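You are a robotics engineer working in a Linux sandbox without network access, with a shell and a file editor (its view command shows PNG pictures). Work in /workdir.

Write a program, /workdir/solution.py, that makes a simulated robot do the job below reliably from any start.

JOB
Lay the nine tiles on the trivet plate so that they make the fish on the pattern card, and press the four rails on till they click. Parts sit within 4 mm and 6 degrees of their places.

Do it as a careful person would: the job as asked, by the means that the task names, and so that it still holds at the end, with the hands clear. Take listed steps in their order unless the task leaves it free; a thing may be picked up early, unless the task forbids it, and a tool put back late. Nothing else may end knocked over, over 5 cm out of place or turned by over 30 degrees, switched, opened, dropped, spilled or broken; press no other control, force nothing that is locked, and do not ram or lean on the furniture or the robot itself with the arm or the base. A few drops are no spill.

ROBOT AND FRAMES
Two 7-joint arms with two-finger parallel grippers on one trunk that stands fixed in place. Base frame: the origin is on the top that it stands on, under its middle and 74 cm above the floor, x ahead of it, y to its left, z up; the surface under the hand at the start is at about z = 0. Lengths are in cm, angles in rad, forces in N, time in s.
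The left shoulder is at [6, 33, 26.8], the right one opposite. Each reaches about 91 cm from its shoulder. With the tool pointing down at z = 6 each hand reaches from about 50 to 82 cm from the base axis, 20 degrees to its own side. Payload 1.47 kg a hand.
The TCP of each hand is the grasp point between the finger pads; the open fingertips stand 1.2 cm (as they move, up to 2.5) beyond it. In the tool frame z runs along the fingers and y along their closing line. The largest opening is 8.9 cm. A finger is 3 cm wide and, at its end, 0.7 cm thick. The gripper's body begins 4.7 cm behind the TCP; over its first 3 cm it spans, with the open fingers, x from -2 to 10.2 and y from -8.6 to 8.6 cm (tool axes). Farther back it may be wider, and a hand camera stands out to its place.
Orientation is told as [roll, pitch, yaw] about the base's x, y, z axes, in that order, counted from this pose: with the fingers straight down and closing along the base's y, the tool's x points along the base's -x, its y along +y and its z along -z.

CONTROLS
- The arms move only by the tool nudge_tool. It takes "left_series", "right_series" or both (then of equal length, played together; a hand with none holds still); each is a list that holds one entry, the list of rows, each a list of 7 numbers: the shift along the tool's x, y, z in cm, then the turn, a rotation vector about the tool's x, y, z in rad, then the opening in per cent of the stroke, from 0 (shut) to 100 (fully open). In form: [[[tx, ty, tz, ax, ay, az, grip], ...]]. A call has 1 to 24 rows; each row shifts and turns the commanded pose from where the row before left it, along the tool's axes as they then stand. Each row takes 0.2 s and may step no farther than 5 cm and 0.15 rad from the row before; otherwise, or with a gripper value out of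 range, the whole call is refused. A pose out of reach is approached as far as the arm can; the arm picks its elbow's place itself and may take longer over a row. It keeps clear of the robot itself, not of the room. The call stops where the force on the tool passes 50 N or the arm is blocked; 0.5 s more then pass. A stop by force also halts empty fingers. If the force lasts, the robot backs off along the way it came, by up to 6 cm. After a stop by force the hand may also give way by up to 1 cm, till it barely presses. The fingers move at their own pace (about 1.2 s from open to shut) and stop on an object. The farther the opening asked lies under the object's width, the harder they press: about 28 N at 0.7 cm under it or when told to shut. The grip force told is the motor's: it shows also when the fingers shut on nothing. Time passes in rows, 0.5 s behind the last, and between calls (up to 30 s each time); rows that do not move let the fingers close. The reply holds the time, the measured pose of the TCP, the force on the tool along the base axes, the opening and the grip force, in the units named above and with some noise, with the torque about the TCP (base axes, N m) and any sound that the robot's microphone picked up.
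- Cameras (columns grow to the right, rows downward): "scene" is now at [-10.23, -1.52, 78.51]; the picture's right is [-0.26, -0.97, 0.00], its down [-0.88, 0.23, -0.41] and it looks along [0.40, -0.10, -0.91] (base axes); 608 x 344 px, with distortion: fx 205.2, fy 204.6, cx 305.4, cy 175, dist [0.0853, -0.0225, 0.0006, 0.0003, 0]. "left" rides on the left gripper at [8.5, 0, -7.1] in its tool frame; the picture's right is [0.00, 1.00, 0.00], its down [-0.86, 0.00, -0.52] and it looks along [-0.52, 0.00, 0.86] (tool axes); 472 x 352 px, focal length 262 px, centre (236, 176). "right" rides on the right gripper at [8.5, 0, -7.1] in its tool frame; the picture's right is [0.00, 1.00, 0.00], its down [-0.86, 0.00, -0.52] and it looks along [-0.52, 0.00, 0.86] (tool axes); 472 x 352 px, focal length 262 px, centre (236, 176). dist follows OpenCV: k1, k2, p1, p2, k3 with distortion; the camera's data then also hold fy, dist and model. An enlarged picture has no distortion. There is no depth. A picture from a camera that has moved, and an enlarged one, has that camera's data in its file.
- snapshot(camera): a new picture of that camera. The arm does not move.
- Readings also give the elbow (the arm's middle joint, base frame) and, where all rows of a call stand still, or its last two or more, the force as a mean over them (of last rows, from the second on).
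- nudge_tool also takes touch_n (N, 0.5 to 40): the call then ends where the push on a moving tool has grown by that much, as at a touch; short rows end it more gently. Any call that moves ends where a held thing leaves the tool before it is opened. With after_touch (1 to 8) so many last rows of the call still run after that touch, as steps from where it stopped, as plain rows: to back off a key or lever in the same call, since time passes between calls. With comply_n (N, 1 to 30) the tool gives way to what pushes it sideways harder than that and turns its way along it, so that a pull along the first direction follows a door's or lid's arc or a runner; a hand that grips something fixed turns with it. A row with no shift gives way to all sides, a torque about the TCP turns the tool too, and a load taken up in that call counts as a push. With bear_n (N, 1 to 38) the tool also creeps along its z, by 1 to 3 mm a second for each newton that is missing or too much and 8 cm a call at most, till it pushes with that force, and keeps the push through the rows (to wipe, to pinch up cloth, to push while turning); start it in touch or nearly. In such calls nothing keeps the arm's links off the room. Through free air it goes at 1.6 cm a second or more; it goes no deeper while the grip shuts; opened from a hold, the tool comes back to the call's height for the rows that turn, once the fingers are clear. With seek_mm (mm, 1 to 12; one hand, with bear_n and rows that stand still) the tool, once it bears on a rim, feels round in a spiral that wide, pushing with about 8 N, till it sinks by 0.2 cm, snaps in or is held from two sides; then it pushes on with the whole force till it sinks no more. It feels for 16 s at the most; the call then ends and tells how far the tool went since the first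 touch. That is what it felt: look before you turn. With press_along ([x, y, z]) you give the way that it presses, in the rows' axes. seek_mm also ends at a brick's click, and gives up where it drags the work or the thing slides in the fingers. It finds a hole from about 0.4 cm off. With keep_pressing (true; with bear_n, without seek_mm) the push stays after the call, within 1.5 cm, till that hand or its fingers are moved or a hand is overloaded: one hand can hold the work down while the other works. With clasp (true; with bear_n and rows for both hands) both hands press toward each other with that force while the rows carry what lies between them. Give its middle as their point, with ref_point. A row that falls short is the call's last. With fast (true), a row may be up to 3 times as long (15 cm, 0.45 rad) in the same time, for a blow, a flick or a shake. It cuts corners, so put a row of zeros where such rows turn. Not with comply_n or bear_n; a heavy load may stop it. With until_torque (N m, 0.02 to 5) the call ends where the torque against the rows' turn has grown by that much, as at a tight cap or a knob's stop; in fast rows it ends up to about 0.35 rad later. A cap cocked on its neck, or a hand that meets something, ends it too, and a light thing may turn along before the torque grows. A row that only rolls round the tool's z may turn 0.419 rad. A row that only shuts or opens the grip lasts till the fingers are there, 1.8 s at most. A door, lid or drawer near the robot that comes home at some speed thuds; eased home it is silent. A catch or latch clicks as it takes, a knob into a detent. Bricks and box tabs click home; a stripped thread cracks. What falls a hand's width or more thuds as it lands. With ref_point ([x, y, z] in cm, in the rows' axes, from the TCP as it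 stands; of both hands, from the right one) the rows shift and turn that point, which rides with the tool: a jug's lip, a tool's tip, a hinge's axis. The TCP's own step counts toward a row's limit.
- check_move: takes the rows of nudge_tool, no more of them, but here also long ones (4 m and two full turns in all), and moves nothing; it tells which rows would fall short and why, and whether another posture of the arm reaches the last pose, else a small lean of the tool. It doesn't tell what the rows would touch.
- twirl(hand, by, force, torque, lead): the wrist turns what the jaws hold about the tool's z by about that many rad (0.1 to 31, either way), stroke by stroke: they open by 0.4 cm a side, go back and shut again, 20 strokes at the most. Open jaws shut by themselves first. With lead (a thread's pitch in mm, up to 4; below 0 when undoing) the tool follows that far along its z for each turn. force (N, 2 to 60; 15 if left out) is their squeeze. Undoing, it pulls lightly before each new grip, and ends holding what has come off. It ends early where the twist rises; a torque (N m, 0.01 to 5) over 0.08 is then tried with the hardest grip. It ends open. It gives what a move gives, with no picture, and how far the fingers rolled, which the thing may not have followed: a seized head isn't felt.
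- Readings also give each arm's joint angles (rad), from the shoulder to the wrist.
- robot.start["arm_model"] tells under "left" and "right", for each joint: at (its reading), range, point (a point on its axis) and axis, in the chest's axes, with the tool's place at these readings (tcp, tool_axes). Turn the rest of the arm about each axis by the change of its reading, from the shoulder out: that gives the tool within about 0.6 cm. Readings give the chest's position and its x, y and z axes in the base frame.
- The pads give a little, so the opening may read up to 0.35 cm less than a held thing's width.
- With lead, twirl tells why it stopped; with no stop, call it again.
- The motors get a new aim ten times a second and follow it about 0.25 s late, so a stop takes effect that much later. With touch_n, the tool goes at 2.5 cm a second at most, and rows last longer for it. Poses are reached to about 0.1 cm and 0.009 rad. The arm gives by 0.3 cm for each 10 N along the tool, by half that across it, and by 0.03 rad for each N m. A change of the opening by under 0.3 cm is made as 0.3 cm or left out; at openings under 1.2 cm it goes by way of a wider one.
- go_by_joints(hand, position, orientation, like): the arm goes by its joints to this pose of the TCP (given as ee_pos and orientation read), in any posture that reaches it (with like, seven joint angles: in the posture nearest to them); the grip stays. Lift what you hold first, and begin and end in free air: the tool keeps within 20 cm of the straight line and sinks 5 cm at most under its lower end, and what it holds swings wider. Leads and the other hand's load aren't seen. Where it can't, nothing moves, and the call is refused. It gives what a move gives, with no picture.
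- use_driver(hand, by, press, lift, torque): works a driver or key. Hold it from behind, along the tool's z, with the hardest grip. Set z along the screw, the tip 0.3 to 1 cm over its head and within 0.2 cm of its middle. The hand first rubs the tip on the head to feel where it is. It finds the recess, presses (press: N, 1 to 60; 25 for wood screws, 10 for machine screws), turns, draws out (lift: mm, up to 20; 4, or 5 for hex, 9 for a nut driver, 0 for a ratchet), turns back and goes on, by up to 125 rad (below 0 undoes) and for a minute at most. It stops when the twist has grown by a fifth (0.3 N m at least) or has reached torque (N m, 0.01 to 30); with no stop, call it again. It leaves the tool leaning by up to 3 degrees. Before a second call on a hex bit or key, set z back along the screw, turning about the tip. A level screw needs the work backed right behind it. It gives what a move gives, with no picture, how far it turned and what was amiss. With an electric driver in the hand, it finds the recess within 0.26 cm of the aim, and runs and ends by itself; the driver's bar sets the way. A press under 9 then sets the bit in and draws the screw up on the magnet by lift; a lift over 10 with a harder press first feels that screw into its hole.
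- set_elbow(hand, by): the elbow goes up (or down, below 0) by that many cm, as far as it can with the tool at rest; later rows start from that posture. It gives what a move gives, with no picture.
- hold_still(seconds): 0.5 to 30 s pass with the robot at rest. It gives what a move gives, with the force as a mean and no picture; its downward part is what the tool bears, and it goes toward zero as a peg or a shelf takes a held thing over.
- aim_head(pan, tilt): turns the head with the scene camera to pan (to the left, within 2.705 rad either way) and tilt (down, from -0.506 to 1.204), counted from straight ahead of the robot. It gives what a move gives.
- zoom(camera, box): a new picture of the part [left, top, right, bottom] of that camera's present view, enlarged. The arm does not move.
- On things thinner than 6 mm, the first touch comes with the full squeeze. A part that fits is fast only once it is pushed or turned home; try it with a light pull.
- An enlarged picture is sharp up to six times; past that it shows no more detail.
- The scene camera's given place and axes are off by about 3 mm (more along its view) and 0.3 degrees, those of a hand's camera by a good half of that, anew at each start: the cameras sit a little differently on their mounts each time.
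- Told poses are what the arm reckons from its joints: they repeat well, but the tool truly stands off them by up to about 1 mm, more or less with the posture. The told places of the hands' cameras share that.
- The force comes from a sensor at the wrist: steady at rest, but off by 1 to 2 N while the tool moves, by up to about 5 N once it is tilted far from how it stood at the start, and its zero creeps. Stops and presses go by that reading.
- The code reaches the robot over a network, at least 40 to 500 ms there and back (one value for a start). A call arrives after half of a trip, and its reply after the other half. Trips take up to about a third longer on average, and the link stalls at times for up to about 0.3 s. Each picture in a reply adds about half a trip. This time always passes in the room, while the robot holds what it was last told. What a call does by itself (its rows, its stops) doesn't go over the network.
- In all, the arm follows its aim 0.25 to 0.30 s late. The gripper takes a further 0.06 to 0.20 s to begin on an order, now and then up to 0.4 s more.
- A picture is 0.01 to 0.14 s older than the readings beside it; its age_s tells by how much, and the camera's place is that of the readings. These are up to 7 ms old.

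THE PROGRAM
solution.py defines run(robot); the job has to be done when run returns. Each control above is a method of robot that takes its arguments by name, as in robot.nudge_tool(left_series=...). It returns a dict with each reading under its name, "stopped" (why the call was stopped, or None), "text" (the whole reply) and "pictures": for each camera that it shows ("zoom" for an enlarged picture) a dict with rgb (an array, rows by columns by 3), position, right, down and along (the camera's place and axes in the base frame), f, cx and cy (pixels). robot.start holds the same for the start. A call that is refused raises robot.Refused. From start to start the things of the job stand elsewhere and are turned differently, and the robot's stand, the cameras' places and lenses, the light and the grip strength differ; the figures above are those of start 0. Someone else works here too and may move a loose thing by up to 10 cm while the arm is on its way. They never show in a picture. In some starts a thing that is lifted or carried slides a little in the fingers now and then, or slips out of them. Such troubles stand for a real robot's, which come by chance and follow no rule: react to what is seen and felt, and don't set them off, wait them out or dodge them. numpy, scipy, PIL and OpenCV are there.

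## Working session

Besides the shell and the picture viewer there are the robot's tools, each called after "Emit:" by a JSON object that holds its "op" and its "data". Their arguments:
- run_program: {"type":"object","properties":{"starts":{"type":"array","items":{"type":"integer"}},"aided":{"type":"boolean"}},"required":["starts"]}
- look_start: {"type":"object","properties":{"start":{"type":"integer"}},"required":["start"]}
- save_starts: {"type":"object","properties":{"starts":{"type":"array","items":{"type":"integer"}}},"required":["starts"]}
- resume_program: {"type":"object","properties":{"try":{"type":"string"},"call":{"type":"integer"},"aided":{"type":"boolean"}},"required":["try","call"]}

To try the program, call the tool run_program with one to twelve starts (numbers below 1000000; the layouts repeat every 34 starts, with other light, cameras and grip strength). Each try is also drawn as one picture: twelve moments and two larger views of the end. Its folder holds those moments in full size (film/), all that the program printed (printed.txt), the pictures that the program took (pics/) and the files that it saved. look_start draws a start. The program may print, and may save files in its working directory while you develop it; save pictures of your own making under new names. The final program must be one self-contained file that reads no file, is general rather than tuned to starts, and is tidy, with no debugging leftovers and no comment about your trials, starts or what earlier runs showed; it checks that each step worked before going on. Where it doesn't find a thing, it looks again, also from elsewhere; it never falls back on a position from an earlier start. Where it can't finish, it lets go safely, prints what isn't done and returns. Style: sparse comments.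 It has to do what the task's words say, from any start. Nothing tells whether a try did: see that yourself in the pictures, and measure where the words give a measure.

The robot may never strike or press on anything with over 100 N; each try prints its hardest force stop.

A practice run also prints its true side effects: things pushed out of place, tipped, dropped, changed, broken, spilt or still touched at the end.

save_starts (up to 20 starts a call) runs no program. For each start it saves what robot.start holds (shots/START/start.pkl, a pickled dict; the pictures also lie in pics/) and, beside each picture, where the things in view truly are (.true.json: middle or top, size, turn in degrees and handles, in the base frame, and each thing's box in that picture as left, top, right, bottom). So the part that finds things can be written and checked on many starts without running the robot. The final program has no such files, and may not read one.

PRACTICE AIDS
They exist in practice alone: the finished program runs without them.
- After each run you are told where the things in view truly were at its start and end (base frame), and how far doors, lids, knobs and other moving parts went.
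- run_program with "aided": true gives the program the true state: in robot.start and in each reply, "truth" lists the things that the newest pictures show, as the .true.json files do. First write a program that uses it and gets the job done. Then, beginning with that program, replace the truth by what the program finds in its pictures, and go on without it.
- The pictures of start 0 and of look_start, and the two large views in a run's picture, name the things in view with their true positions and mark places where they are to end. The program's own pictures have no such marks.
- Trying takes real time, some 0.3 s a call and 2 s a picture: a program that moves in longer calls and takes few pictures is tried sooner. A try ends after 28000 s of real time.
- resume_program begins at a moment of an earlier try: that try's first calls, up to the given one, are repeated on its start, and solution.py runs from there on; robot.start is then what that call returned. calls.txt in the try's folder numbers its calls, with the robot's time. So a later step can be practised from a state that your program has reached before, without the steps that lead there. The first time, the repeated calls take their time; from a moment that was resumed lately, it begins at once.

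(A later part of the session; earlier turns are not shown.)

```bash
cd /workdir && cat src/20_vision.py
```

```text
class View:
    """A picture with its camera; `mount` corrects a hand camera's place, in the tool's axes."""

    def __init__(self, picture, tool=None, opening=None, mount=None):
        self.rgb = np.asarray(picture["rgb"], np.float32)
        self.told = (np.array(picture["position"], float),
                     Rotation.from_matrix([picture["right"], picture["down"], picture["along"]]).as_matrix())
        self.position, self.axes = self.told
        self.f = picture["f"]
        self.centre = np.array([picture["cx"], picture["cy"]]) - 0.5
        self.tool = tool
        soft = cv2.GaussianBlur(self.rgb, (0, 0), 0.6) + 4
        self.blue = np.log(soft[..., 2] / soft[..., 0])
        self.red = soft[..., 0]
        self.light = soft.mean(2)
        self.cool = 1.55 * soft[..., 2] - soft[..., 0]
        self.open = np.ones(self.red.shape, np.float32)
        self.open[:2] = self.open[-2:] = self.open[:, :2] = self.open[:, -2:] = 0
        if tool is not None:
            self.remount(mount)
            self.hide_fingers(opening)

    def remount(self, mount):
        R = self.tool[1]
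        self.position = self.told[0] + R @ mount[:3]
        self.axes = self.told[1] @ Rotation.from_rotvec(-R @ mount[3:]).as_matrix()

    def hide(self, corners):
        outline = cv2.convexHull(np.clip(self.project(corners), -5000, 5000).astype(np.int32))
        cv2.fillConvexPoly(self.open, outline, 0)

    def hide_fingers(self, opening):
        p, R = self.tool
        tip, inner = tip_length(opening), opening / 2 - 0.15
        for s in (-1, 1):
            for x, y, z in (((-1.7, 1.7), (inner, inner + 1.0), (tip + 0.15, tip - 1.2)),
                            ((-1.7, 1.7), (inner, inner + 1.6), (tip - 0.9, tip - 4.0)),
                            ((-1.8, 1.8), (inner - 0.2, inner + 2.6), (tip - 3.3, -4.7))):
                self.hide(p + np.array(list(itertools.product(x, s * np.array(y), z))) @ R.T)

    def project(self, points):
        local = (points - self.position) @ self.axes.T
        return self.f * local[..., :2] / np.maximum(local[..., 2:], 1e-2) + self.centre

    def on_level(self, pixels, z):
        flat = (np.asarray(pixels, float) - self.centre) / self.f
        rays = np.concatenate([flat, np.ones_like(flat[..., :1])], -1) @ self.axes
        return self.position + rays * ((z - self.position[2]) / np.minimum(rays[..., 2], -1e-3))[..., None]

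    def sample(self, image, points):
        return pick_pixels(image, self.project(points))

    def sees(self, points):
        return self.sample(self.open, points) > 0.99

    def pixel_size(self, point):
        ray = point - self.position
        return abs(ray @ self.axes[2]) / self.f

    def plan_view(self, z, scale, centre, half):
        """Pixels that show a square of the level z from above, and the places they stand for."""
        steps = np.arange(-int(half * scale), int(half * scale) + 1) / scale
        places = np.stack(np.meshgrid(centre[0] + steps, centre[1] + steps), -1)
        return np.clip(self.project(at_height(places, z)), -99, 9999).astype(np.float32), places

    def footprint(self):
        """Middle and half size of a square of the table that holds what the picture shows."""
        h, w = self.red.shape
        corners = np.clip(self.on_level([(0, 0), (w, 0), (0, h), (w, h)], 0)[:, :2], TABLE_LOW, TABLE_HIGH)
        return (corners.min(0) + corners.max(0)) / 2, np.ptp(corners, axis=0).max() / 2


def at_height(places, z):
    places = np.asarray(places, float)
    return np.concatenate([places, np.broadcast_to(z, places.shape[:-1])[..., None]], -1)


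def placed(pose, points):
    """Points of a thing (x, y and height) in the base frame, for its planar pose."""
    return points @ turn3(pose[2]).T + [pose[0], pose[1], 0]


def flat_pose(centre, axes):
    return np.r_[centre[:2], np.arctan2(axes[1, 0], axes[0, 0])]


def displaced(centre, axes, free, x):
    """A frame moved along and turned about its own axes; `free` tells which of those six x holds."""
    full = np.zeros(6)
    full[free] = x
    return centre + axes @ full[:3], axes @ Rotation.from_rotvec(full[3:] / 2.5).as_matrix()


def pick_pixels(image, pixels):
    return ndimage.map_coordinates(image, [pixels[..., 1], pixels[..., 0]], order=1)


def remap(image, pixels):
    return cv2.remap(image, pixels, None, cv2.INTER_LINEAR)


def find_edges(view, image, points, normals, reach, least):
    """Where the image rises most steeply along each normal: pixels, their directions and which were found."""
    pixels = view.project(points)
    ways = view.project(points + 0.01 * normals) - pixels
    along = view.project(points + 0.01 * np.cross(normals, UP)) - pixels
    across = along[:, ::-1] * [1, -1] / (np.linalg.norm(along, axis=1, keepdims=True) + 1e-9)
    across *= np.sign((across * ways).sum(1, keepdims=True))
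    span = np.maximum(reach * np.abs((across * ways).sum(1)) / 0.01, 2.0)
    half = int(min(np.percentile(span, 90), 40) * 2) + 3
    steps = np.arange(-half, half + 1) / 2
    line = pixels[:, None] + steps[:, None] * across[:, None]
    side = across[:, None, ::-1] * [1, -1]
    profile = sum(pick_pixels(image, line + k * side) for k in (-1, 0, 1)) / 3
    slope = ndimage.gaussian_filter1d(profile, 1.6, axis=1, order=1, mode="nearest") * 2
    usable = ndimage.minimum_filter1d(pick_pixels(view.open, line), 9, axis=1) > 0.99
    peaks = (slope[:, 1:-1] >= slope[:, :-2]) & (slope[:, 1:-1] > slope[:, 2:])
    peaks &= usable[:, 1:-1] & (np.abs(steps[1:-1]) <= span[:, None])
    k = (slope[:, 1:-1] * peaks).argmax(1) + 1
    rows = np.arange(len(k))
    a, b, c = slope[rows, k - 1], slope[rows, k], slope[rows, k + 1]
    offset = steps[k] + 0.25 * (a - c) / np.minimum(a - 2 * b + c, -1e-9)
    return pixels + offset[:, None] * across, across, peaks[rows, k - 1] & (b > least)


def edge_misfit(view, points, found):
    pixels, across, good = found
    return ((view.project(points[good]) - pixels[good]) * across[good]).sum(1)


def box_outline(view, pose, half, heights, spacing):
    """Points and normals of an upright box's outline against what lies round it, in the box's own frame."""
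    eye = relative(pose, np.r_[view.position[:2], 0])
    points, normals = [], []
    for axis, sign in itertools.product((0, 1), (-1, 1)):
        run = half[1 - axis] - 0.3
        side = np.zeros((max(int(2 * run / spacing), 5), 3))
        side[:, axis], side[:, 1 - axis] = sign * half[axis], np.linspace(-run, run, len(side))
        side[:, 2] = heights[0] if sign * eye[axis] > half[axis] else heights[1]
        points.append(side)
        normals.append(np.tile(sign * np.eye(3)[axis], (len(side), 1)))
    return np.vstack(points), np.vstack(normals)


def card_point(card, x, up):
    """A point of the card's face, from its picture's middle, in the sizes of the real trivet."""
    slope = CARD_PICTURE[1] + CARD_SCALE * np.asarray(up, float)
    local = np.stack(np.broadcast_arrays(CARD_PICTURE[0] + CARD_SCALE * np.asarray(x, float),
                                         CARD_FOOT + slope * np.sin(CARD_LEAN), slope * np.cos(CARD_LEAN)), -1)
    return placed(card, local)


def find_card(view):
    """The card's pose and the corners of its blue picture in the view, or None."""
    level = max(0.35, 0.5 * np.percentile(view.blue, 99.5))
    gap = 2 * int(view.f / 250) + 3
    mask = cv2.morphologyEx((view.blue > level).astype(np.uint8), cv2.MORPH_CLOSE, np.ones((gap, gap), np.uint8))
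    model = card_point(np.zeros(3), *(1.5 * PITCH * SQUARE).T)
    best = None
    for contour in cv2.findContours(mask, cv2.RETR_EXTERNAL, cv2.CHAIN_APPROX_SIMPLE)[0]:
        hull = cv2.convexHull(contour)
        if cv2.contourArea(hull) < (10 * view.f / 100) ** 2 or len(hull) < 4:
            continue
        quad = cv2.approxPolyN(hull.astype(np.float32), 4).reshape(4, 2)
        for order, k in itertools.product((1, -1), range(4)):
            corners = np.roll(quad[::order], k, 0)
            seen = view.on_level(corners, model[:, 2])[:, :2]
            a, b = (model[:, :2] - model[:, :2].mean(0)) @ [1, 1j], (seen - seen.mean(0)) @ [1, 1j]
            yaw = np.angle(b @ a.conj())
            if np.abs(a * np.exp(1j * yaw) - b).max() > 5:
                continue
            fit = least_squares(lambda x: (view.project(placed(x, model)) - corners).ravel(),
                                np.r_[seen.mean(0) - turn2(yaw) @ model[:, :2].mean(0), yaw])
            error = np.abs(fit.fun).max() * view.pixel_size(np.r_[seen.mean(0), 12])
            if error < 2.5 and (best is None or error < best[0]):
                best = error, fit.x, corners
    return best and best[1:]


def read_pattern(view, corners):
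    """The card's picture seen square on: 0 for the glaze, 1 for the scratched lines. None if it isn't whole."""
    def mapped(H, places):
        return cv2.perspectiveTransform(places.reshape(1, -1, 2), H).reshape(places.shape)

    H = cv2.getPerspectiveTransform(np.float32(1.5 * PITCH * SQUARE), np.float32(corners))
    run = np.linspace(-6.5, 6.5, 40)
    for reach in (0.4, 0.25, 0.25):
        steps = np.linspace(-reach, reach, 41)
        lines = []
        for k in range(4):
            side = np.stack(np.broadcast_arrays(run[:, None], -BORDER + steps), -1) @ turn2(k * np.pi / 2).T
            profile = pick_pixels(view.red, mapped(H, side))
            weight = np.maximum(profile - (profile.min(1) + profile.max(1))[:, None] / 2, 0) + 1e-6
            ridge = (side * weight[..., None]).sum(1) / weight.sum(1)[:, None]
            dx, dy, x, y = cv2.fitLine(np.float32(ridge), cv2.DIST_L1, 0, 1e-3, 1e-3).ravel()
            if np.percentile(np.abs((ridge - [x, y]) @ [-dy, dx]), 85) > 0.08 and reach < 0.3:
                return None
            lines.append(np.cross([x, y, 1], [x + dx, y + dy, 1]))
        meets = np.array([np.cross(lines[k - 1], lines[k]) for k in range(4)], float)
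        H = cv2.getPerspectiveTransform(np.float32(BORDER * SQUARE), np.float32(mapped(H, meets[:, :2] / meets[:, 2:])))
    steps = np.arange(-PATTERN_HALF, PATTERN_HALF + 1) / PATTERN_SCALE
    pixels = mapped(H, np.stack(np.meshgrid(steps, steps), -1)).astype(np.float32)
    red = cv2.remap(view.rgb[..., 0], pixels, None, cv2.INTER_CUBIC)
    low, high = np.percentile(red, [25, 90])
    return np.clip((red - low) / (high - low), -0.1, 1.2)


class TileFinder:
    """Finds and tells the tiles by the nine fields of the card's picture."""
    SCALE, ANGLES = 5, np.radians(np.arange(0, 360, 10))

    def __init__(self, pattern):
        steps = np.arange(-2.36 * PATTERN_SCALE, 2.36 * PATTERN_SCALE + 1) / PATTERN_SCALE
        self.inner = np.stack(np.meshgrid(steps, steps), -1)
        self.faces = [pick_pixels(pattern, (self.inner + PITCH * cell) * PATTERN_SCALE + PATTERN_HALF) for cell in CELLS]
        self.radius = int(3.4 * self.SCALE)
        steps = np.arange(-self.radius, self.radius + 1) / self.SCALE
        window = np.stack(np.meshgrid(steps, steps), -1).reshape(-1, 2)
        local = np.array([window @ turn2(a) for a in self.ANGLES])
        self.masks = (np.abs(local).max(-1) < 2.3).astype(np.float32)
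        shapes = np.array([pick_pixels(self.blurred(k, 0.17), (local + 2.36) * PATTERN_SCALE) for k in range(9)])
        shapes = (shapes - ((shapes * self.masks).sum(-1) / self.masks.sum(-1))[..., None]) * self.masks
        self.shapes = (shapes / np.linalg.norm(shapes, axis=-1, keepdims=True)).astype(np.float32)

    def blurred(self, tile, sigma):
        return ndimage.gaussian_filter(self.faces[tile], sigma * PATTERN_SCALE, mode="nearest")

    def guesses(self, view, place, z, reach, tiles):
        """The best coarse pose near a place for each of the tiles, best first."""
        pixels, places = view.plan_view(z, self.SCALE, place, reach + self.radius / self.SCALE)
        blur = np.sqrt(max((0.17 / view.pixel_size(np.r_[place, z])) ** 2 - 1, 0.1))
        tone = remap(cv2.GaussianBlur(100 * np.exp(-np.maximum(view.blue, -0.3)), (0, 0), blur), pixels)
        size = 2 * self.radius + 1
        patches = np.lib.stride_tricks.sliding_window_view(tone, (size, size)).reshape(-1, size * size)
        spread = patches ** 2 @ self.masks.T - (patches @ self.masks.T) ** 2 / self.masks.sum(1)
        spread = np.sqrt(np.maximum(spread, 0) + 25 * self.masks.sum(1))
        middles = places[self.radius:-self.radius, self.radius:-self.radius].reshape(-1, 2)
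        found = []
        for tile in tiles:
            scores = patches @ self.shapes[tile].T / spread
            for _ in range(1 if len(tiles) > 1 else 4):
                i, a = np.unravel_index(scores.argmax(), scores.shape)
                found.append((scores[i, a], tile, np.r_[middles[i], wrap(self.ANGLES[a])]))
                scores[np.linalg.norm(middles - middles[i], axis=1) < 1.5] = 0
        return sorted(found, key=lambda g: -g[0])

    def fit(self, view, tile, centre, axes, free, blurs=(0.2, 0.0)):
        """Fits a tile's face, moving the `free` ones of x, y, z and the turns about them. Gives centre, axes, match."""
        pixel = view.pixel_size(centre)
        flat = FACE_SCALE * self.inner[::2, ::2].reshape(-1, 2)
        match = 0.0
        for blur in blurs:
            sigma = max(blur, 0.06, pixel)
            face = self.blurred(tile, np.sqrt(sigma ** 2 - 0.05 ** 2))[::2, ::2].ravel()
            image = cv2.GaussianBlur(view.red, (0, 0), np.sqrt(max((sigma / pixel) ** 2 - 1, 0.05)))
            keep = view.sees(centre + flat @ axes[:, :2].T) & (np.abs(flat).max(1) < 2.5 - min(2 * sigma, 0.3))
            if keep.mean() < 0.4:
                return centre, axes, 0.0
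            shading = np.c_[np.ones(len(flat)), flat, flat ** 2, flat.prod(1)]
            basis = np.linalg.qr(np.c_[shading, face[:, None] * shading[:, :3]][keep])[0]

            def seen(x):
                c, R = displaced(centre, axes, free, x)
                return view.sample(image, c + flat[keep] @ R[:, :2].T)

            def unshaded(values):
                return values - basis[:, :6] @ (basis[:, :6].T @ values)

            def misfit(x):
                detail = unshaded(seen(x))
                return (detail - basis @ (basis.T @ detail)) / (detail.std() + 0.01)

            x = descend(misfit, np.zeros(len(free)), 0.01, 0.3)
            a, b = unshaded(np.log(seen(x) + 20)), unshaded(np.log(face[keep] + 0.45))
            match = a @ b / (np.sqrt((a @ a) * (b @ b)) + 1e-6) if a.std() > 0.02 else 0.0
            centre, axes = displaced(centre, axes, free, x)
        return centre, axes, match

    def near(self, view, place, reach):
        """The tile that lies near a place, as (tile, centre, axes, match), or None."""
        fits = [(tile, *self.fit(view, tile, np.r_[pose[:2], THICKNESS], turn3(pose[2]), LEVEL))
                for score, tile, pose in self.guesses(view, place, THICKNESS, reach, range(9))[:3] if score > 0.5]
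        if fits and max(f[3] for f in fits) < 0.93:
            raised = [(tile, *self.fit(view, tile, centre, axes, ANYHOW, (0.3, 0.15, 0.0)))
                      for tile, centre, axes, match in fits if match > 0.3]
            fits += [f for f in raised if 0.9 < f[1][2] < 4.5 and f[2][2, 2] > 0.8 and f[3] > 0.9]
        return max((f for f in fits if f[3] > 0.9), key=lambda f: f[3], default=None)

    def search(self, view, tile, place, reach, hints=()):
        """One tile, also where it leans or lies on others, as (centre, axes, match), or None."""
        guesses = [(score, np.r_[pose[:2], top], turn3(pose[2])) for top in (THICKNESS, LAID_TOP, 3.1, 4.3)
                   for score, _, pose in self.guesses(view, place, top, reach, [tile]) if score > 0.35]
        best = None, None, 0.89
        for centre, axes in [*hints, *(guess[1:] for guess in sorted(guesses, key=lambda guess: -guess[0])[:8])]:
            fit = self.fit(view, tile, centre, axes, ANYHOW, (0.3, 0.15, 0.0))
            if 0.4 < fit[0][2] < 5.5 and fit[1][2, 2] > 0.7 and fit[2] > best[2]:
                best = fit
            if best[2] > 0.93:
                break
        return None if best[0] is None else best

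    def all(self, view):
        pixels, places = view.plan_view(THICKNESS, 4, *view.footprint())
        mask = ((remap(view.blue, pixels) > 0.3) & (remap(view.open, pixels) > 0.99)).astype(np.uint8)
        labels, _ = ndimage.label(cv2.morphologyEx(mask, cv2.MORPH_CLOSE, np.ones((5, 5), np.uint8)))
        found = []
        for k, box in enumerate(ndimage.find_objects(labels), 1):
            spots = places[box][labels[box] == k]
            if len(spots) < 5 or np.ptp(spots, axis=0).max() > 15:
                continue
            for _ in range(3):
                for _, centre, axes, _ in found:
                    middle = view.on_level(view.project(centre), THICKNESS)[:2]
                    spots = spots[np.abs((spots - middle) @ axes[:2, :2]).max(1) > 3.2]
                if len(spots) < 5:
                    break
                hit = self.near(view, spots.mean(0), 3.4)
                if hit is None or any(hit[0] == f[0] for f in found):
                    break
                found.append(hit)
        return found


def descend(misfit, x, probe, stride, rounds=12):
    """Gauss-Newton with a bounded step."""
    for _ in range(rounds):
        r = misfit(x)
        J = np.array([(misfit(x + d) - misfit(x - d)) / (2 * probe) for d in probe * np.eye(len(x))]).T
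        step = np.linalg.lstsq(J.T @ J + 1e-6 * np.eye(len(x)), -J.T @ r, rcond=None)[0]
        x = x + step * min(1, stride / (np.abs(step).max() + 1e-12))
        if np.abs(step).max() < 0.001:
            break
    return x


def hole_rims(kind):
    """Points round a rail's two holes, in its own frame with the top at zero, and their normals."""
    normals = at_height(unit(np.linspace(0, 2 * np.pi, 16, endpoint=False)).T, 0)
    points = [HOLE_RADIUS * normals + [s * RAIL_HOLES[kind], 0, 0] for s in (-1, 1)]
    return np.vstack(points), np.vstack([normals, normals])


def fit_rail(view, kind, centre, axes, free, reach=0.5):
    """Fits a rail's top by its outline and holes, as TileFinder.fit does a tile's. Gives centre, axes, match."""
    rims, rim_normals = hole_rims(kind)
    for span in (reach, 0.2, 0.12):
        outline, normals = box_outline(view, flat_pose(centre, axes), (RAIL_HALF[kind], RAIL_WIDTH / 2), (-THICKNESS, 0), 0.5)
        sides = find_edges(view, view.cool, centre + outline @ axes.T, normals @ axes.T, span, 2.5)
        holes = find_edges(view, view.red, centre + rims @ axes.T, rim_normals @ axes.T, min(span, 0.3), 4)
        if holes[2].sum() < 8:
            return centre, axes, 0.0

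        def misfit(x):
            c, R = displaced(centre, axes, free, x)
            return np.r_[0.3 * edge_misfit(view, c + outline @ R.T, sides), edge_misfit(view, c + rims @ R.T, holes), x]

        x = least_squares(misfit, np.zeros(len(free)), loss="cauchy", f_scale=0.5).x
        centre, axes = displaced(centre, axes, free, x)
    close = np.abs(edge_misfit(view, centre + rims @ axes.T, holes)) < max(0.8, 0.06 / view.pixel_size(centre))
    return centre, axes, close.sum() / len(rims)


def find_rails(view, top=THICKNESS):
    """Rails at about a height, as (kind, centre, axes), told by their two holes in a strip of darker wood."""
    scale = 7
    pixels, places = view.plan_view(top, scale, *view.footprint())
    blur = max(0.08 / view.pixel_size(np.r_[view.footprint()[0], top]), 0.3)
    light = np.log(remap(cv2.GaussianBlur(view.light, (0, 0), blur), pixels) + 1)
    xx, xy, yy = (ndimage.gaussian_filter(light, 0.25 * scale, order=o) for o in ((0, 2), (1, 1), (2, 0)))
    pits = (0.25 * scale) ** 2 * (xx + yy - np.hypot(xx - yy, 2 * xy)) / 2
    brown = cv2.blur(remap(view.blue, pixels), (9, 9)) < -0.3
    peaks = (pits > 0.08) & (pits == ndimage.maximum_filter(pits, 9)) & brown & (remap(view.open, pixels) > 0.99)
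    spots = places[peaks][np.argsort(-pits[peaks])][:40]
    found, used = [], set()
    for j, i in ((j, i) for j in range(len(spots)) for i in range(j)):
        along = spots[j] - spots[i]
        kind = int(np.linalg.norm(along) / 2 > np.mean(RAIL_HOLES))
        if abs(np.linalg.norm(along) / 2 - RAIL_HOLES[kind]) > 0.3 or used & {i, j}:
            continue
        pose = np.r_[spots[i] + along / 2, np.arctan2(along[1], along[0])]
        run = np.linspace(-1, 1, 25) * (RAIL_HALF[kind] - 0.5)
        strips = placed(pose, np.stack(np.broadcast_arrays(run, np.array([[0.55], [-0.55], [2.1], [-2.1]]), top), -1))
        seen, blue = view.sees(strips), view.sample(view.blue, strips)
        if seen.all(0).sum() < 10:
            continue
        blue = blue[:, seen.all(0)]
        wood = np.median(blue[:2])
        even = wood < -0.35 and np.percentile(np.abs(blue[:2] - wood), 85) < 0.2
        if even and np.percentile(blue[2:].max(0), 20) > wood + 0.12 and np.median(blue[2:].min(0)) > wood - 0.08:
            centre, axes, match = fit_rail(view, kind, np.r_[pose[:2], top], turn3(pose[2]), LEVEL)
            if match > 0.4:
                found.append((kind, centre, axes))
                used |= {i, j}
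    return found


def fit_rail_on_edge(view, kind, centre, axes, free):
    """As fit_rail, for a rail that stands on a narrow side and so shows no holes from above."""
    for span in (0.7, 0.3, 0.2):
        outline, normals = box_outline(view, flat_pose(centre, axes), (RAIL_HALF[kind], THICKNESS / 2), (-RAIL_WIDTH, 0), 0.5)
        sides = find_edges(view, view.cool, centre + outline @ axes.T, normals @ axes.T, span, 2.0)

        def misfit(x):
            c, R = displaced(centre, axes, free, x)
            return np.r_[edge_misfit(view, c + outline @ R.T, sides), x]

        x = least_squares(misfit, np.zeros(len(free)), loss="cauchy", f_scale=1.0).x
        centre, axes = displaced(centre, axes, free, x)
    close = normals[sides[2]][np.abs(edge_misfit(view, centre + outline @ axes.T, sides)) < 1.5]
    ends = (close[:, 0] > 0).any() + (close[:, 0] < 0).any()
    return centre, axes, min((close[:, 1] > 0).sum(), (close[:, 1] < 0).sum()) / (normals[:, 1] > 0).sum() * (ends > 0)


def find_rails_on_edge(view, kind):
    """Rails of a kind that stand on a narrow side, as (centre, axes)."""
    scale = 5
    pixels, places = view.plan_view(1.5, scale, *view.footprint())
    blue, seen = remap(view.blue, pixels), remap(view.open, pixels) > 0.99
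    wood = seen & (blue < -0.2)
    if wood.sum() < 200:
        return []
    found = []
    for darker in (0.16, 0.26):
        mask = np.uint8(seen & (blue < np.median(blue[wood]) - darker))
        labels, _ = ndimage.label(cv2.morphologyEx(mask, cv2.MORPH_OPEN, np.ones((3, 3), np.uint8)))
        for k, box in enumerate(ndimage.find_objects(labels), 1):
            middle, size, angle = cv2.minAreaRect(np.float32(places[box][labels[box] == k]))
            if abs(max(size) - 2 * RAIL_HALF[kind] - 0.8) > 2 or min(size) > 4:
                continue
            pixel, axes = view.project(np.r_[middle, 1.5]), turn3(np.radians(angle) + np.pi / 2 * (size[1] > size[0]))
            fits = [fit_rail_on_edge(view, kind, view.on_level(pixel, under + 1.5) + 0.6 * UP, axes, RAISED)
                    for under in (0, LAID_TOP)]
            centre, axes, match = max(fits, key=lambda f: f[2])
            if match > 0.75 and 1.6 < centre[2] < 4.7 and all(np.linalg.norm(centre - f[0]) > 1 for f in found):
                found.append((centre, axes))
    return found


def plate_edges(view, pose, reach):
    points, normals = box_outline(view, pose, (PLATE_HALF, PLATE_HALF), (0, PLATE_TOP), 0.3)
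    keep = (np.abs(points[:, 0]) > 2.9) | (points[:, 1] < 0)
    points, normals = points[keep], normals[keep]
    world, ways = placed(pose, points), normals @ turn3(pose[2]).T
    found = find_edges(view, np.sqrt(view.red), world, ways, reach, 0.4)
    inside, outside = (pick_pixels(view.blue, found[0] + k * found[1]) for k in (-4, 4))
    steep = ((world - view.position) * ways).sum(1) < 1.7 * view.position[2]
    return points, normals, (*found[:2], found[2] & steep & (outside < inside - 0.12) & (inside > -0.35))


def fit_plate(view, pose, reach=0.6):
    """Fits the plate's outline. Gives the pose and how many points bear it out along its x and y."""
    start = pose
    for span in (reach, min(reach, 0.4), 0.15):
        points, normals, found = plate_edges(view, pose, span)
        if found[2].sum() < 12:
            return start, np.zeros(2)
        weight = np.where(points[found[2], 2] > 0, 1, 0.5)

        def misfit(x):
            return np.r_[weight * edge_misfit(view, placed(x, points), found), 0.3 * (x - start) * [1, 1, 10]]

        pose = least_squares(misfit, pose, loss="cauchy", f_scale=0.7 + 3 * span, x_scale=[1, 1, 0.1]).x
    close = np.abs(edge_misfit(view, placed(pose, points), found)) < 1.0
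    return pose, np.abs(normals[found[2]][close, :2]).sum(0)


def shows_plate(view, pose):
    """Whether the plate's edges lie near that pose, both along and across it."""
    _, normals, found = plate_edges(view, pose, 0.6)
    return np.abs(normals[found[2], :2]).sum(0).min() > 30


def shows_bare(view, plate, seat):
    """Whether the plate's face, which is greyer than the table, shows where a rail's top should be."""
    line = placed(compose(plate, seat * [0.94, 0.94, 1]), at_height(np.linspace((-7, 0), (7, 0), 29), LAID_TOP))
    table = placed(plate, at_height(15 * unit(np.linspace(0, 2 * np.pi, 60)).T, 0))
    line, table = (view.sample(view.blue, points[view.sees(points)]) for points in (line, table))
    return (line > np.median(table) + 0.06).sum() > 8


def count_pins(view, pose):
    pins = placed(pose, at_height(PINS, 1.5))
    return (view.sees(pins) & (view.sample(ndimage.minimum_filter(view.blue, 7), pins) < -1.15)).sum()


def register(view, pose, marks, pixels, edge_weight, slack):
    """The plate's pose by its edges and by marks on it; corrects the camera's height and tilt to suit."""
    centre, axes = np.r_[pose[:2], LAID_TOP], turn3(pose[2])
    points, _, found = plate_edges(view, pose, 0.25)
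    weight = edge_weight * np.where(points[found[2], 2] > 0, 1, 0.4)

    def misfit(x):
        c, R = displaced(centre, axes, ANYHOW, x)
        errors = np.r_[edge_misfit(view, c + (points - LAID_TOP * UP) @ R.T, found),
                       (view.project(c + (marks - LAID_TOP * UP) @ R.T) - pixels).ravel()]
        softened = np.sign(errors) * np.sqrt(np.log1p((errors / 0.8) ** 2))
        return np.r_[softened * np.r_[weight, np.ones(pixels.size)], x / [slack, slack, 0.12, 0.012, 0.012, 0.3 * slack]]

    c, R = displaced(centre, axes, ANYHOW, least_squares(misfit, np.zeros(6), x_scale=0.01).x)
    pose = flat_pose(c, R)
    back = turn3(pose[2]) @ R.T
    view.position, view.axes = np.r_[c[:2], LAID_TOP] + back @ (view.position - c), view.axes @ back.T
    return pose


def fit_mount(views, poses):
    """How a hand's camera sits on its mount, from its views of the plate. Gives that and the plate's pose."""
    spread = np.r_[0.2, 0.2, 0.25, [0.004] * 3]

    def misfit(x, edges, scatter):
        errors = [x[:6] / spread, x[9:] / 0.04]
        for view, (points, _, found), slack in zip(views, edges, x[9:].reshape(-1, 3)):
            view.remount(x[:6])
            pixels = edge_misfit(view, placed(x[6:9], points) + slack, found)
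            errors.append(0.5 * scatter * np.tanh(pixels / scatter) * np.where(points[found[2], 2] > 0, 1, 0.4))
        return np.concatenate(errors)

    x = np.r_[np.zeros(6), poses[-1], np.zeros(3 * len(views))]
    for reach, scatter in ((1.0, 12), (0.5, 3), (0.3, 1)):
        edges = [plate_edges(view, pose, reach) for view, pose in zip(views, poses)]
        x = least_squares(misfit, x, x_scale="jac", args=(edges, scatter)).x
        poses = [x[6:9]] * len(views)
    return x[:6], x[6:9]


def find_plate(view):
    """The plate as (pose, whether its tab was made out), or None."""
    scale = 2
    pixels, places = view.plan_view(PLATE_TOP, scale, *view.footprint())
    seen = remap(view.open, pixels) > 0.99
    blue, light = remap(view.blue, pixels), remap(view.light, pixels)
    wood = seen & (blue < -0.2) & (blue > -0.85)
    if wood.sum() < 200:
        return None
    bright, tone = np.median(light[wood]), np.median(blue[wood])
    wood = seen & (np.abs(blue - tone) < 0.15) & (light > 0.55 * bright)
    dark = seen & (blue > tone + 0.2) & (blue < tone + 0.75) & (light < 0.62 * bright)
    cover = (dark | (seen & (blue > 0.5))).astype(np.float32) - wood
    steps = np.arange(-17 * scale, 17 * scale + 1) / scale
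    window = np.stack(np.meshgrid(steps, steps), -1)
    best = (0,)
    for yaw in np.radians(np.arange(0, 90, 4)):
        extent = np.abs(window @ turn2(yaw)).max(-1)
        inside, ring = (extent < PLATE_HALF) & (extent > 6.5), (extent > PLATE_HALF + 0.3) & (extent < PLATE_HALF + 2)
        within = cv2.filter2D(cover, -1, np.float32(inside / inside.sum()), borderType=cv2.BORDER_CONSTANT)
        around = cv2.filter2D(np.float32(wood) - dark, -1, np.float32(ring / ring.sum()), borderType=cv2.BORDER_CONSTANT)
        score = np.maximum(within, 0) * np.maximum(around, 0)
        best = max(best, (score.max(), yaw, tuple(places.reshape(-1, 2)[score.argmax()])))
    if best[0] < 0.2:
        return None
    pose, support = fit_plate(view, np.r_[best[2], best[1]], 1.2)
    if support.min() < 12:
        return None
    tab = np.array([(x, PLATE_HALF + y, PLATE_TOP) for x in (-1.5, -1.2, 1.2, 1.5) for y in (1.3, 2.0, 2.7)])
    evidence = []
    for k in range(4):
        spots = (placed(pose + [0, 0, k * np.pi / 2], tab)[:, :2] - places[0, 0]) * scale
        evidence.append(pick_pixels(np.float32(dark) - wood, spots).mean())
    order = np.argsort(evidence)[::-1]
    pose[2] = wrap(pose[2] + order[0] * np.pi / 2)
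    return pose, evidence[order[1]] < -0.3 and evidence[order[0]] > evidence[order[1]] + 0.5 or (
        evidence[order[0]] > 0.7 and evidence[order[1]] < 0.2)
```

```bash
cd /workdir && ls runs/040_start119 runs/040_start119/film && tail -40 runs/040_start119/dev.log | cut -c1-170 && cat dev/pics.py dev/sub.py && tail -30 runs/040_start113/dev.log | cut -c1-170
```

```text
runs/040_start119:
calls.txt
dev.log
film
film.png
pics
printed.txt
solution.py

runs/040_start119/film:
00_0s.png
01_41s.png
02_125s.png
03_197s.png
04_325s.png
05_509s.png
06_773s.png
07_951s.png
08_1088s.png
09_1249s.png
10_1607s.png
11_1797s.png
DEV plate [-0.4  0.3  0.1] [ 8. 42.] 42 0.03
DEV chart 5:[-0.4  0.   0.5] 3:[-1.1  0.4  0.3] 2:[0.1 0.4 0.2] 8:[-0.  -0.1  0.6] None:[0.3 0.2 0.1] None:[ 1.6 -0.2  0.3] 6:[-0.9 -0.5 -0.2] 0:[-1.1  0.8 -0.2] 4:[-0.8 
DEV plate [-0.3 -0.7  0. ] [0. 0.] 18 -0.03
DEV PUSH tile 3 right [0. 1.] excess 0.05 aim -0.07 0.2 2.8 room 0.28 cam out True
DEV plate [ 0.1  0.7 -0. ] [10. 41.] 42 0.02
DEV chart 5:[-0.4  0.1  0.5] 3:[-1.1  0.4  0.4] 2:[0.1 0.4 0.2] 8:[-0.  -0.1  0.6] None:[0.3 0.  0.1] None:[ 1.6 -0.2  0.3] 6:[-0.9 -0.5 -0.2] 0:[-1.1  0.8 -0.2] 4:[-0.8 
DEV plate [-0.  -0.8 -0. ] [0. 0.] 16 -0.02
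DEV PUSH tile 3 right [0. 1.] excess 0.05 aim -0.12 0.2 2.8 room 0.28 cam out True
DEV plate [0.3 0.8 0. ] [10. 41.] 42 0.01
DEV chart 5:[-0.4  0.   0.5] 3:[-1.1  0.3  0.3] 2:[0.1 0.4 0.2] 8:[-0.  -0.1  0.6] None:[0.2 0.2 0.1] None:[ 1.5 -0.1  0.4] 6:[-0.9 -0.5 -0.2] 0:[-1.1  0.8 -0.2] 4:[-0.8 
DEV plate [-0.2 -0.8  0. ] [0. 0.] 17 -0.02
DEV PUSH tile 3 right [0. 1.] excess 0.05 aim -0.15 0.2 2.8 room 0.28 cam out True
DEV plate [-0.1  0.7 -0. ] [10. 41.] 42 0.01
DEV chart 5:[-0.4  0.1  0.5] 3:[-1.1  0.3  0.4] 2:[0.1 0.4 0.2] 8:[-0.1 -0.1  0.7] None:[0.3 0.1 0.1] None:[ 1.5 -0.1  0.3] 6:[-0.9 -0.5 -0.2] 0:[-1.1  0.8 -0.2] 4:[-0.8 
DEV plate [-0.  -0.8 -0. ] [0. 0.] 16 -0.04
DEV PUSH tile 3 right [0. 1.] excess 0.05 aim -0.15 0.2 2.8 room 0.28 cam out True
DEV plate [-0.1  0.6  0. ] [10. 41.] 42 0.01
DEV chart 5:[-0.5  0.1  0.5] 3:[-1.2  0.4  0.3] 2:[0.1 0.4 0.2] 8:[-0.1 -0.1  0.6] None:[0.3 0.1 0.1] None:[ 1.6 -0.2  0.3] 6:[-0.9 -0.5 -0.2] 0:[-1.1  0.8 -0.2] 4:[-0.8 
DEV plate [ 0.2 -0.4  0. ] [0. 0.] 17 -0.02
DEV PUSH tile 3 right [0. 1.] excess 0.05 aim -0.15 0.2 2.8 room 0.28 cam out True
DEV plate [ 0.1  0.7 -0. ] [10. 41.] 42 0.03
DEV chart 5:[-0.4  0.1  0.4] 3:[-1.2  0.3  0.3] 2:[0.1 0.4 0.2] 8:[-0.1 -0.1  0.5] None:[0.3 0.1 0.1] None:[ 1.6 -0.2  0.3] 6:[-0.9 -0.4 -0.3] 0:[-1.1  0.8 -0.2] 4:[-0.8 
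DEV plan a long rail [ 35.9 -14.5   1.2] None t 1736.2
DEV DRAG a long rail [ 3.9 -3.9] left 8.4 [ 0.  0. -1.]
Setback: a long rail is not where it was seen.
DEV SETBACK a long rail is not where it was seen 1747.8 
DEV found a long rail [ 37.1 -15.4   1.2] [0. 0.] 
DEV head survey 13 True lacks [] [0, 0, 1, 1]
DEV plan a long rail [ 37.1 -15.4   1.2] None t 1752.0
DEV DRAG a long rail [ 3.9 -3.9] left 5.6 [-0.2  -0.22 -0.96]
DEV refind [0.1  0.16 0.9 ] 0.0 [0. 0.]
DEV plan a long rail [ 37.2 -15.2   2.1] None t 1759.2
DEV STAGING [ 42.  -30.    6.2] right 2.4 3.5 0.25 [ 0.6 -0.   1.9]
DEV DRAG a long rail [ 3.9 -3.9] left 9.3 [ 0.  0. -1.]
DEV refind [-0.03 -0.02  0.  ] 0.0 [0. 0.]
DEV plan a long rail [ 41.1 -19.1   2.1] None t 1777.2
DEV STAGING [ 42.  -30.    6.2] right 0.2 6.1 0.0 [0.  0.  1.6]
Setback: a long rail is not where it was seen.
DEV SETBACK a long rail is not where it was seen 1790.9 
Not done: 1 of the rails are not pressed on.
import sys,glob
d=sys.argv[1]
pics=[f.split('/')[-1] for f in sorted(glob.glob(d+'/pics/*.png'),key=lambda f:int(f.split('/')[-1].split('_')[0])) if '/000_' not in f]
calls=[l.split() for l in open(d+'/calls.txt') if 'snapshot' in l or 'zoom' in l]
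lo,hi=(float(sys.argv[2]),float(sys.argv[3])) if len(sys.argv)>2 else (0,1e9)
print(len(pics),len(calls))
for p,c in zip(pics,calls):
    if lo<=float(c[1])<=hi: print(p,c[0],c[1])
def sub(f,a,b):
    f='/workdir/src/'+f+'.py'; s=open(f).read(); assert s.count(a)==1,(f,s.count(a),a); open(f,'w').write(s.replace(a,b))
def between(f,a,b,new):
    f='/workdir/src/'+f+'.py'; s=open(f).read(); assert s.count(a)==1,(f,a); i=s.index(a); j=s.index(b,i+1) if b else len(s); open(f,'w').write(s[:i]+new+s[j:])
DEV plate [ 0.   0.1 -0. ] [0. 0.] 42 0.05
DEV chart 5:[ 0.8 -0.4 -0. ] 4:[-0.3 -0.4 -0. ] 1:[-0.7  0.1 -0.1] 8:[-0.4 -0.7  0. ] 3:[-0.6 -0.3 -0.3] None:[-1.   0.8  0. ] None:[-0.2 -0.1 -0.1] 7:[-0.8 -0.7 -0.1] 0:
DEV plan a long rail [28.7 -3.1  4. ] None t 1267.3
DEV STAGING [30.  18.  -2.3] right 2.0 8.1 0.0 [5.5 0.  1.6]
Setback: a long rail is not where it was seen.
DEV SETBACK a long rail is not where it was seen 1274.0 
DEV head survey 12 True lacks [] [0, 1, 0]
DEV found a long rail [29.4 -3.   3.9] [0. 0.] ON EDGE
DEV plan a long rail [29.4 -3.   3.9] None t 1296.0
DEV STAGING [30.  18.   0.8] right 3.4 8.5 0.0 [0.  0.  1.6]
DEV refind [ 1.43 -0.2   0.53] 0.01 [ 0.4 -0. ]
DEV plan a long rail [30.8 -3.2  4.5] None t 1302.5
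DEV STAGING [30.  18.   0.8] right 3.5 8.5 0.0 [0.  0.  1.6]
Setback: a long rail is not where it was seen.
DEV SETBACK a long rail is not where it was seen 1308.7 
DEV head survey 12 True lacks [] [0, 1, 0]
DEV found a long rail [28.8 -3.1  3.8] [0. 0.] ON EDGE
DEV plan a long rail [28.8 -3.1  3.8] None t 1330.2
DEV STAGING [30.  18.  -2.3] right 3.4 8.5 0.0 [0.  0.  1.6]
DEV refind [ 1.85 -0.05  0.67] 0.02 [-1.  0.]
DEV plan a long rail [30.7 -3.2  4.5] None t 1338.3
DEV STAGING [30.  18.  -2.3] right 4.5 7.8 0.0 [3.5 0.  1.6]
DEV refind [-3.65 -0.12  0.07] 0.01 [-1.6  0. ]
DEV plan a long rail [27.  -3.3  4.5] None t 1344.5
DEV STAGING [30.  18.  -2.3] right 2.0 8.1 0.0 [5.5 0.  1.6]
Setback: a long rail is not where it was seen.
DEV SETBACK a long rail is not where it was seen 1351.0 
DEV head survey 12 True lacks [] [0, 1, 0]
DEV found a long rail [29.4 -3.   4.1] [0. 0.] ON EDGE
Not done: 1 of the rails are not pressed on.
```

```bash
cd /workdir && grep -nE "MISPLACE|SETBACK|found|STAGING|DRAG|lowered|BARE" runs/040_start119/dev.log | cut -c1-150 | tail -60; python dev/pics.py runs/040_start119 1050 1400 | head -60
```

```text
77:DEV lowered 0.88
85:DEV lowered 0.14
108:DEV MISPLACE found 9 0.5 595.7
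109:DEV lowered 0.7 0.06 0 0 [0.1, 0.0, 0.5]
111:DEV BARE a short rail [-8.75        0.          1.57079633]
114:DEV STAGING [ 39.  -27.   -0.1] left 11.2 0.7 0.0 [-5.5  0.   1.6]
118:DEV SETBACK the fingers did not get down round a short rail 635.5 
120:DEV STAGING [ 39.  -27.    3.1] right 18.0 -0.2 0.25 [-6.1  0.   1.9]
121:DEV DRAG a short rail [2. 0.] left 5.0 [ 0.  0. -1.]
128:DEV lowered 0.97 0.06 0 0 [-0.5, -0.2, 0.0]
160:DEV lowered 0.96 0.06 0 0 [-0.3, -0.2, -0.1]
185:DEV lowered 0.99 0.1 0 0 [-0.6, -0.5, 0.0]
210:DEV MISPLACE found 12 0.8 994.4
211:DEV lowered 0.7 0.1 0 0 [-0.2, -0.3, 0.4]
213:DEV BARE a long rail [0.         8.75       3.14159265]
216:DEV STAGING [ 42.  -30.    6.3] right 0.2 8.5 0.0 [0.  0.  1.6]
218:DEV SETBACK a long rail is not where it was seen 1010.9 
220:DEV found a long rail [ 35.9 -14.5   1.2] [0. 0.] 
222:DEV DRAG a long rail [ 3.9 -3.9] left 8.4 [ 0.  0. -1.]
224:DEV SETBACK a long rail is not where it was seen 1074.3 
226:DEV found a long rail [ 35.7 -14.8   1.2] [0. 0.] 
228:DEV DRAG a long rail [ 3.9 -3.9] left 8.4 [ 0.  0. -1.]
230:DEV SETBACK a long rail is not where it was seen 1139.5 
231:DEV found a long rail [ 36.1 -15.5   1.2] [0. 0.] 
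234:DEV DRAG a long rail [ 3.9 -3.9] left 8.4 [ 0.  0. -1.]
236:DEV SETBACK a long rail is not where it was seen 1151.8 
237:DEV found a long rail [ 36.1 -15.4   1.2] [0. 0.] 
240:DEV DRAG a long rail [ 3.9 -3.9] left 8.4 [ 0.  0. -1.]
243:DEV STAGING [ 42.  -30.    5.6] right 1.4 6.0 0.0 [-3.5  0.   1.6]
244:DEV DRAG a long rail [-0.  -3.5] left 10.8 [-0.07 -0.   -1.  ]
246:DEV SETBACK a long rail is not where it was seen 1168.7 
249:DEV found a long rail [ 35.9 -14.5   1.2] [0. 0.] 
251:DEV DRAG a long rail [ 3.9 -3.9] left 8.4 [ 0.  0. -1.]
253:DEV SETBACK a long rail is not where it was seen 1237.5 
255:DEV found a long rail [ 36.  -14.9   1.9] [0. 0.] 
257:DEV STAGING [ 42.  -30.    6.3] right 10.5 0.7 0.0 [3.5 0.  1.6]
258:DEV DRAG a long rail [ 3.9 -3.9] left 9.1 [ 0.  0. -1.]
260:DEV SETBACK a long rail is not where it was seen 1299.9 
262:DEV found a long rail [ 35.9 -14.5   1.2] [0. 0.] 
264:DEV DRAG a long rail [ 3.9 -3.9] left 8.4 [ 0.  0. -1.]
266:DEV SETBACK a long rail is not where it was seen 1367.2 
267:DEV found a long rail [ 36.1 -15.4   1.2] [0. 0.] 
270:DEV DRAG a long rail [ 3.9 -3.9] left 5.6 [-0.21 -0.21 -0.96]
273:DEV STAGING [ 42.  -30.    6.3] right 1.4 3.5 0.0 [0.  0.  1.6]
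275:DEV SETBACK a long rail is not where it was seen 1393.0 
277:DEV found a long rail [ 35.6 -14.7   1.2] [0. 0.] 
279:DEV BARE a long rail [0.   8.75 0.  ]
282:DEV STAGING [ 42.  -30.    6.3] right 1.3 8.5 0.0 [-3.5  0.   1.6]
284:DEV SETBACK a long rail is not where it was seen 1457.6 
286:DEV found a long rail [ 35.9 -14.6   1.2] [0. 0.] 
288:DEV BARE a long rail [0.   8.75 0.  ]
291:DEV found a long rail [ 35.9 -14.5   1.2] [0. 0.] 
337:DEV DRAG a long rail [ 3.9 -3.9] left 8.4 [ 0.  0. -1.]
339:DEV SETBACK a long rail is not where it was seen 1747.8 
340:DEV found a long rail [ 37.1 -15.4   1.2] [0. 0.] 
343:DEV DRAG a long rail [ 3.9 -3.9] left 5.6 [-0.2  -0.22 -0.96]
346:DEV STAGING [ 42.  -30.    6.2] right 2.4 3.5 0.25 [ 0.6 -0.   1.9]
347:DEV DRAG a long rail [ 3.9 -3.9] left 9.3 [ 0.  0. -1.]
350:DEV STAGING [ 42.  -30.    6.2] right 0.2 6.1 0.0 [0.  0.  1.6]
352:DEV SETBACK a long rail is not where it was seen 1790.9 
283 283
597_right.png 543 1053.1
600_right.png 546 1057.4
603_right.png 549 1062.5
609_left.png 555 1074.7
613_left.png 558 1080.9
617_scene.png 562 1087.6
618_zoom.png 563 1088.1
619_zoom.png 564 1088.6
620_zoom.png 565 1089.2
621_zoom.png 566 1089.7
622_zoom.png 567 1090.3
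623_zoom.png 568 1090.9
624_zoom.png 569 1091.4
625_zoom.png 570 1092.0
626_zoom.png 571 1092.5
629_right.png 574 1097.0
632_right.png 577 1101.4
634_right.png 579 1103.7
636_right.png 581 1108.0
638_right.png 583 1110.7
641_right.png 586 1116.2
645_right.png 590 1121.5
649_right.png 594 1128.0
655_left.png 600 1139.9
659_left.png 603 1145.4
662_left.png 606 1152.1
665_left.png 609 1158.0
668_left.png 612 1163.1
670_left.png 614 1169.3
673_left.png 617 1175.6
677_scene.png 621 1182.3
678_zoom.png 622 1182.8
679_zoom.png 623 1183.4
680_zoom.png 624 1184.0
681_zoom.png 625 1184.5
682_zoom.png 626 1185.1
683_zoom.png 627 1185.7
684_zoom.png 628 1186.3
685_zoom.png 629 1186.8
686_zoom.png 630 1187.4
689_right.png 633 1191.9
691_right.png 635 1194.3
695_right.png 639 1201.8
697_right.png 641 1205.6
699_right.png 643 1208.3
702_right.png 646 1213.8
707_right.png 650 1219.4
711_right.png 654 1225.9
717_left.png 660 1237.9
720_left.png 663 1242.4
725_scene.png 667 1249.1
726_zoom.png 668 1249.6
727_zoom.png 669 1250.2
728_zoom.png 670 1250.8
729_zoom.png 671 1251.4
730_zoom.png 672 1252.0
731_zoom.png 673 1252.6
732_zoom.png 674 1253.1
733_zoom.png 675 1253.7
```

```bash
cd /workdir && grep -nE "MISPLACE|SETBACK|found|STAGING|DRAG|lowered|BARE|refind|gripped" runs/040_start113/dev.log | cut -c1-150 | tail -75 | head -50; cat dev/tv.py; cat tmp/t111.py
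```

```text
223:DEV refind [ 0.03 -0.    0.03] 0.0 [-0.3 -0. ]
224:DEV gripped 0.36 0.0 [ 0.05 -0.    0.08] depth 0.82
226:DEV SETBACK a long rail is not in the fingers 945.5 
228:DEV found a long rail [28.7 -3.1  3.9] [0. 0.] ON EDGE
232:DEV STAGING [30.  18.   0.8] right 0.4 8.5 0.0 [0.  0.  1.6]
233:DEV refind [ 2.01 -0.09  0.45] 0.01 [ 0.6 -0. ]
235:DEV STAGING [30.  18.   0.8] right 1.4 8.5 0.0 [-3.5  0.   1.6]
236:DEV refind [-0.23 -0.01  0.17] 0.02 [ 1.5 -0. ]
237:DEV gripped 0.44 0.1 [-0.02 -0.05  0.01] depth 0.89
239:DEV SETBACK a long rail is not in the fingers 990.4 
241:DEV found a long rail [28.7 -3.1  3.9] [0. 0.] ON EDGE
245:DEV STAGING [30.  18.   0.8] right 0.4 8.5 0.0 [0.  0.  1.6]
246:DEV refind [ 1.99 -0.11  0.59] 0.02 [ 1.1 -0. ]
248:DEV STAGING [30.  18.   0.8] right 1.5 8.5 0.0 [3.5 0.  1.6]
249:DEV refind [-1.49 -0.01  0.04] 0.0 [1.4 0. ]
250:DEV gripped 0.47 0.0 [0.02 0.02 0.03] depth 0.88
252:DEV SETBACK a long rail is not in the fingers 1034.7 
254:DEV found a long rail [29.5 -3.1  3.9] [0. 0.] ON EDGE
258:DEV SETBACK there is no room to push tile 1 1064.7 
260:DEV SETBACK there is no room to push tile 1 1064.7 
262:DEV SETBACK there is no room to push tile 1 1064.7 
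264:DEV SETBACK there is no room to push tile 1 1064.7 
266:DEV SETBACK there is no room to push tile 1 1064.7 
268:DEV SETBACK there is no room to push tile 1 1064.7 
270:DEV STAGING [30.  18.  -2.3] right 0.4 8.5 0.0 [0.  0.  1.6]
271:DEV refind [ 1.41 -0.15  0.57] 0.01 [-0.4  0. ]
273:DEV STAGING [30.  18.  -2.3] right 1.5 8.5 0.0 [-3.5  0.   1.6]
274:DEV refind [0.56 0.   0.12] 0.01 [-0.1  0. ]
275:DEV gripped 0.32 0.1 [ 0.01  0.05 -0.02] depth 0.92
277:DEV SETBACK a long rail is not in the fingers 1079.9 
279:DEV found a long rail [28.7 -3.1  3.9] [0. 0.] ON EDGE
283:DEV STAGING [30.  18.  -2.3] right 0.4 8.5 0.0 [0.  0.  1.6]
284:DEV refind [ 1.93 -0.08  0.55] 0.01 [-0.7  0. ]
286:DEV STAGING [30.  18.  -2.3] right 2.0 8.5 0.0 [5.5 0.  1.6]
287:DEV refind [-0.5  -0.02  0.33] 0.06 [-4.2  0. ]
289:DEV STAGING [30.  18.  -2.3] right 1.7 6.2 0.25 [ 0.6 -0.   1.9]
291:DEV SETBACK a long rail is not where it was seen 1124.5 
293:DEV found a long rail [28.7 -3.1  4. ] [0. 0.] ON EDGE
295:DEV STAGING [30.  18.   0.8] right 1.4 8.1 0.0 [-3.5  0.   1.6]
297:DEV SETBACK a long rail is not where it was seen 1154.4 
298:DEV found a long rail [29.3 -3.3  3.1] [0. 0.] ON EDGE
301:DEV STAGING [30.  18.   0.8] right 0.4 8.3 0.0 [0.  0.  1.6]
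302:DEV refind [1.43 0.07 1.31] 0.02 [0.9 0. ]
304:DEV STAGING [30.  18.   0.8] right 3.1 6.2 0.25 [ 6.1 -0.   1.9]
306:DEV SETBACK a long rail is not where it was seen 1168.8 
307:DEV found a long rail [29.3 -3.3  3.1] [0. 0.] ON EDGE
310:DEV STAGING [30.  18.   0.8] right 0.4 8.2 0.0 [0.  0.  1.6]
311:DEV refind [1.4  0.11 1.21] 0.01 [0.6 0. ]
313:DEV STAGING [30.  18.   0.8] right 4.5 7.9 0.0 [-3.5  0.   1.6]
314:DEV refind [-1.57 -0.05  0.28] 0.01 [ 1.3 -0. ]
import sys,glob,time,json
sys.path.insert(0,'dev');import geo,mont,lay
exec(''.join(open(f).read() for f in sorted(glob.glob('src/*.py'))))
np.set_printoptions(precision=2,suppress=True,linewidth=150)
M=np.array([[0,1,0],[-.856,0,-.517],[-.517,0,.856]])
def view(f,opening=8.89,mount=np.zeros(6)):
    c=geo.load(f[:-4])
    if c['position'][2]>70: return View(c)
    R=Rotation.from_matrix(np.array([c['right'],c['down'],c['along']]).T@M).as_matrix()
    return View(c,(c['position']-R@CAMERA_AT,R),opening,np.array(mount,float))
def finder_of(d):
    for f in sorted(glob.glob(d+'/pics/*zoom.png'))[1:]:
        v=view(f);r=find_card(v);pat=r and read_pattern(v,r[1])
        if pat is not None: return TileFinder(pat),pat
src=open('dev/plantest.py').read().split("if __name__")[0]
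exec(src)
job=setup(111);b=job.bench;b.parts=[]
for k,(kind,seat) in enumerate(SEATS):
    q=compose(b.plate,seat);p=Part(np.r_[q[:2],LAID_TOP],turn3(q[2]),rail=kind);p.seat=seat;b.parts.append(p)
m=[float(x) for x in __import__('re').search(r'mount right \d \[(.*?)\]',open('runs/036_start111/dev.log').read(),16).group(1).split()]
for n in (469,489,509,528):
    v=view(f'runs/034_start111/pics/{n}_right.png',mount=m)
    q=compose(b.plate,SEATS[3][1]);part=Part(np.r_[q[:2],LAID_TOP],turn3(q[2]),rail=1);b.parts=b.parts[:3]+[part]
    _p(n,[shows_bare(v,b.plate,s) for _,s in SEATS],b.fit(v,part,part.centre,part.axes,LEVEL))
    r=b.refind(v,part);_p(r,part.on_edge,part.centre,relative(b.plate,part.pose),part.axes[2])
    if r:
        plan=job.choose_plan(part,[compose(b.plate,s) for s in b.seats(part)]);_p(plan and (plan.hand,plan.cost,plan.margin,plan.goal,plan.grip.offset))
```

```bash
cd /workdir && python dev/pics.py runs/040_start119 990 1015; python dev/pics.py runs/040_start113 925 992; python dev/pics.py runs/040_start116 900 1100 | grep -v zoom | head -20; grep -n MISPL runs/040_start11[36]/dev.log
```

```text
283 283
555_right.png 502 994.7
563_right.png 509 1005.3
566_right.png 512 1011.3
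249 249
556_right.png 503 934.9
558_right.png 505 937.4
560_right.png 507 939.8
569_right.png 516 953.6
573_scene.png 520 960.5
574_zoom.png 521 960.8
575_zoom.png 522 961.2
576_zoom.png 523 961.6
577_zoom.png 524 962.0
578_zoom.png 525 962.4
579_zoom.png 526 962.8
580_zoom.png 527 963.2
581_zoom.png 528 963.6
582_zoom.png 529 964.0
585_right.png 532 968.0
587_right.png 534 969.9
591_right.png 538 975.7
594_right.png 541 982.2
596_right.png 543 984.7
216 216
574_left.png 521 900.0
579_scene.png 526 908.1
591_left.png 538 914.4
593_left.png 540 916.1
597_left.png 544 925.1
599_left.png 546 927.1
608_left.png 555 939.8
610_left.png 557 942.1
613_left.png 560 947.2
615_left.png 562 949.2
625_left.png 571 961.7
629_scene.png 575 968.7
641_left.png 587 974.4
643_left.png 589 976.2
647_left.png 593 981.9
650_left.png 596 986.9
653_left.png 599 991.0
657_scene.png 603 998.0
669_left.png 615 1003.6
runs/040_start113/dev.log:158:DEV MISPLACE found 10 -0.4 716.6
runs/040_start113/dev.log:210:DEV MISPLACE found 12 0.5 908.4
runs/040_start116/dev.log:123:DEV MISPLACE found 9 0.5 576.8
runs/040_start116/dev.log:207:DEV MISPLACE found 12 0.5 887.4
```

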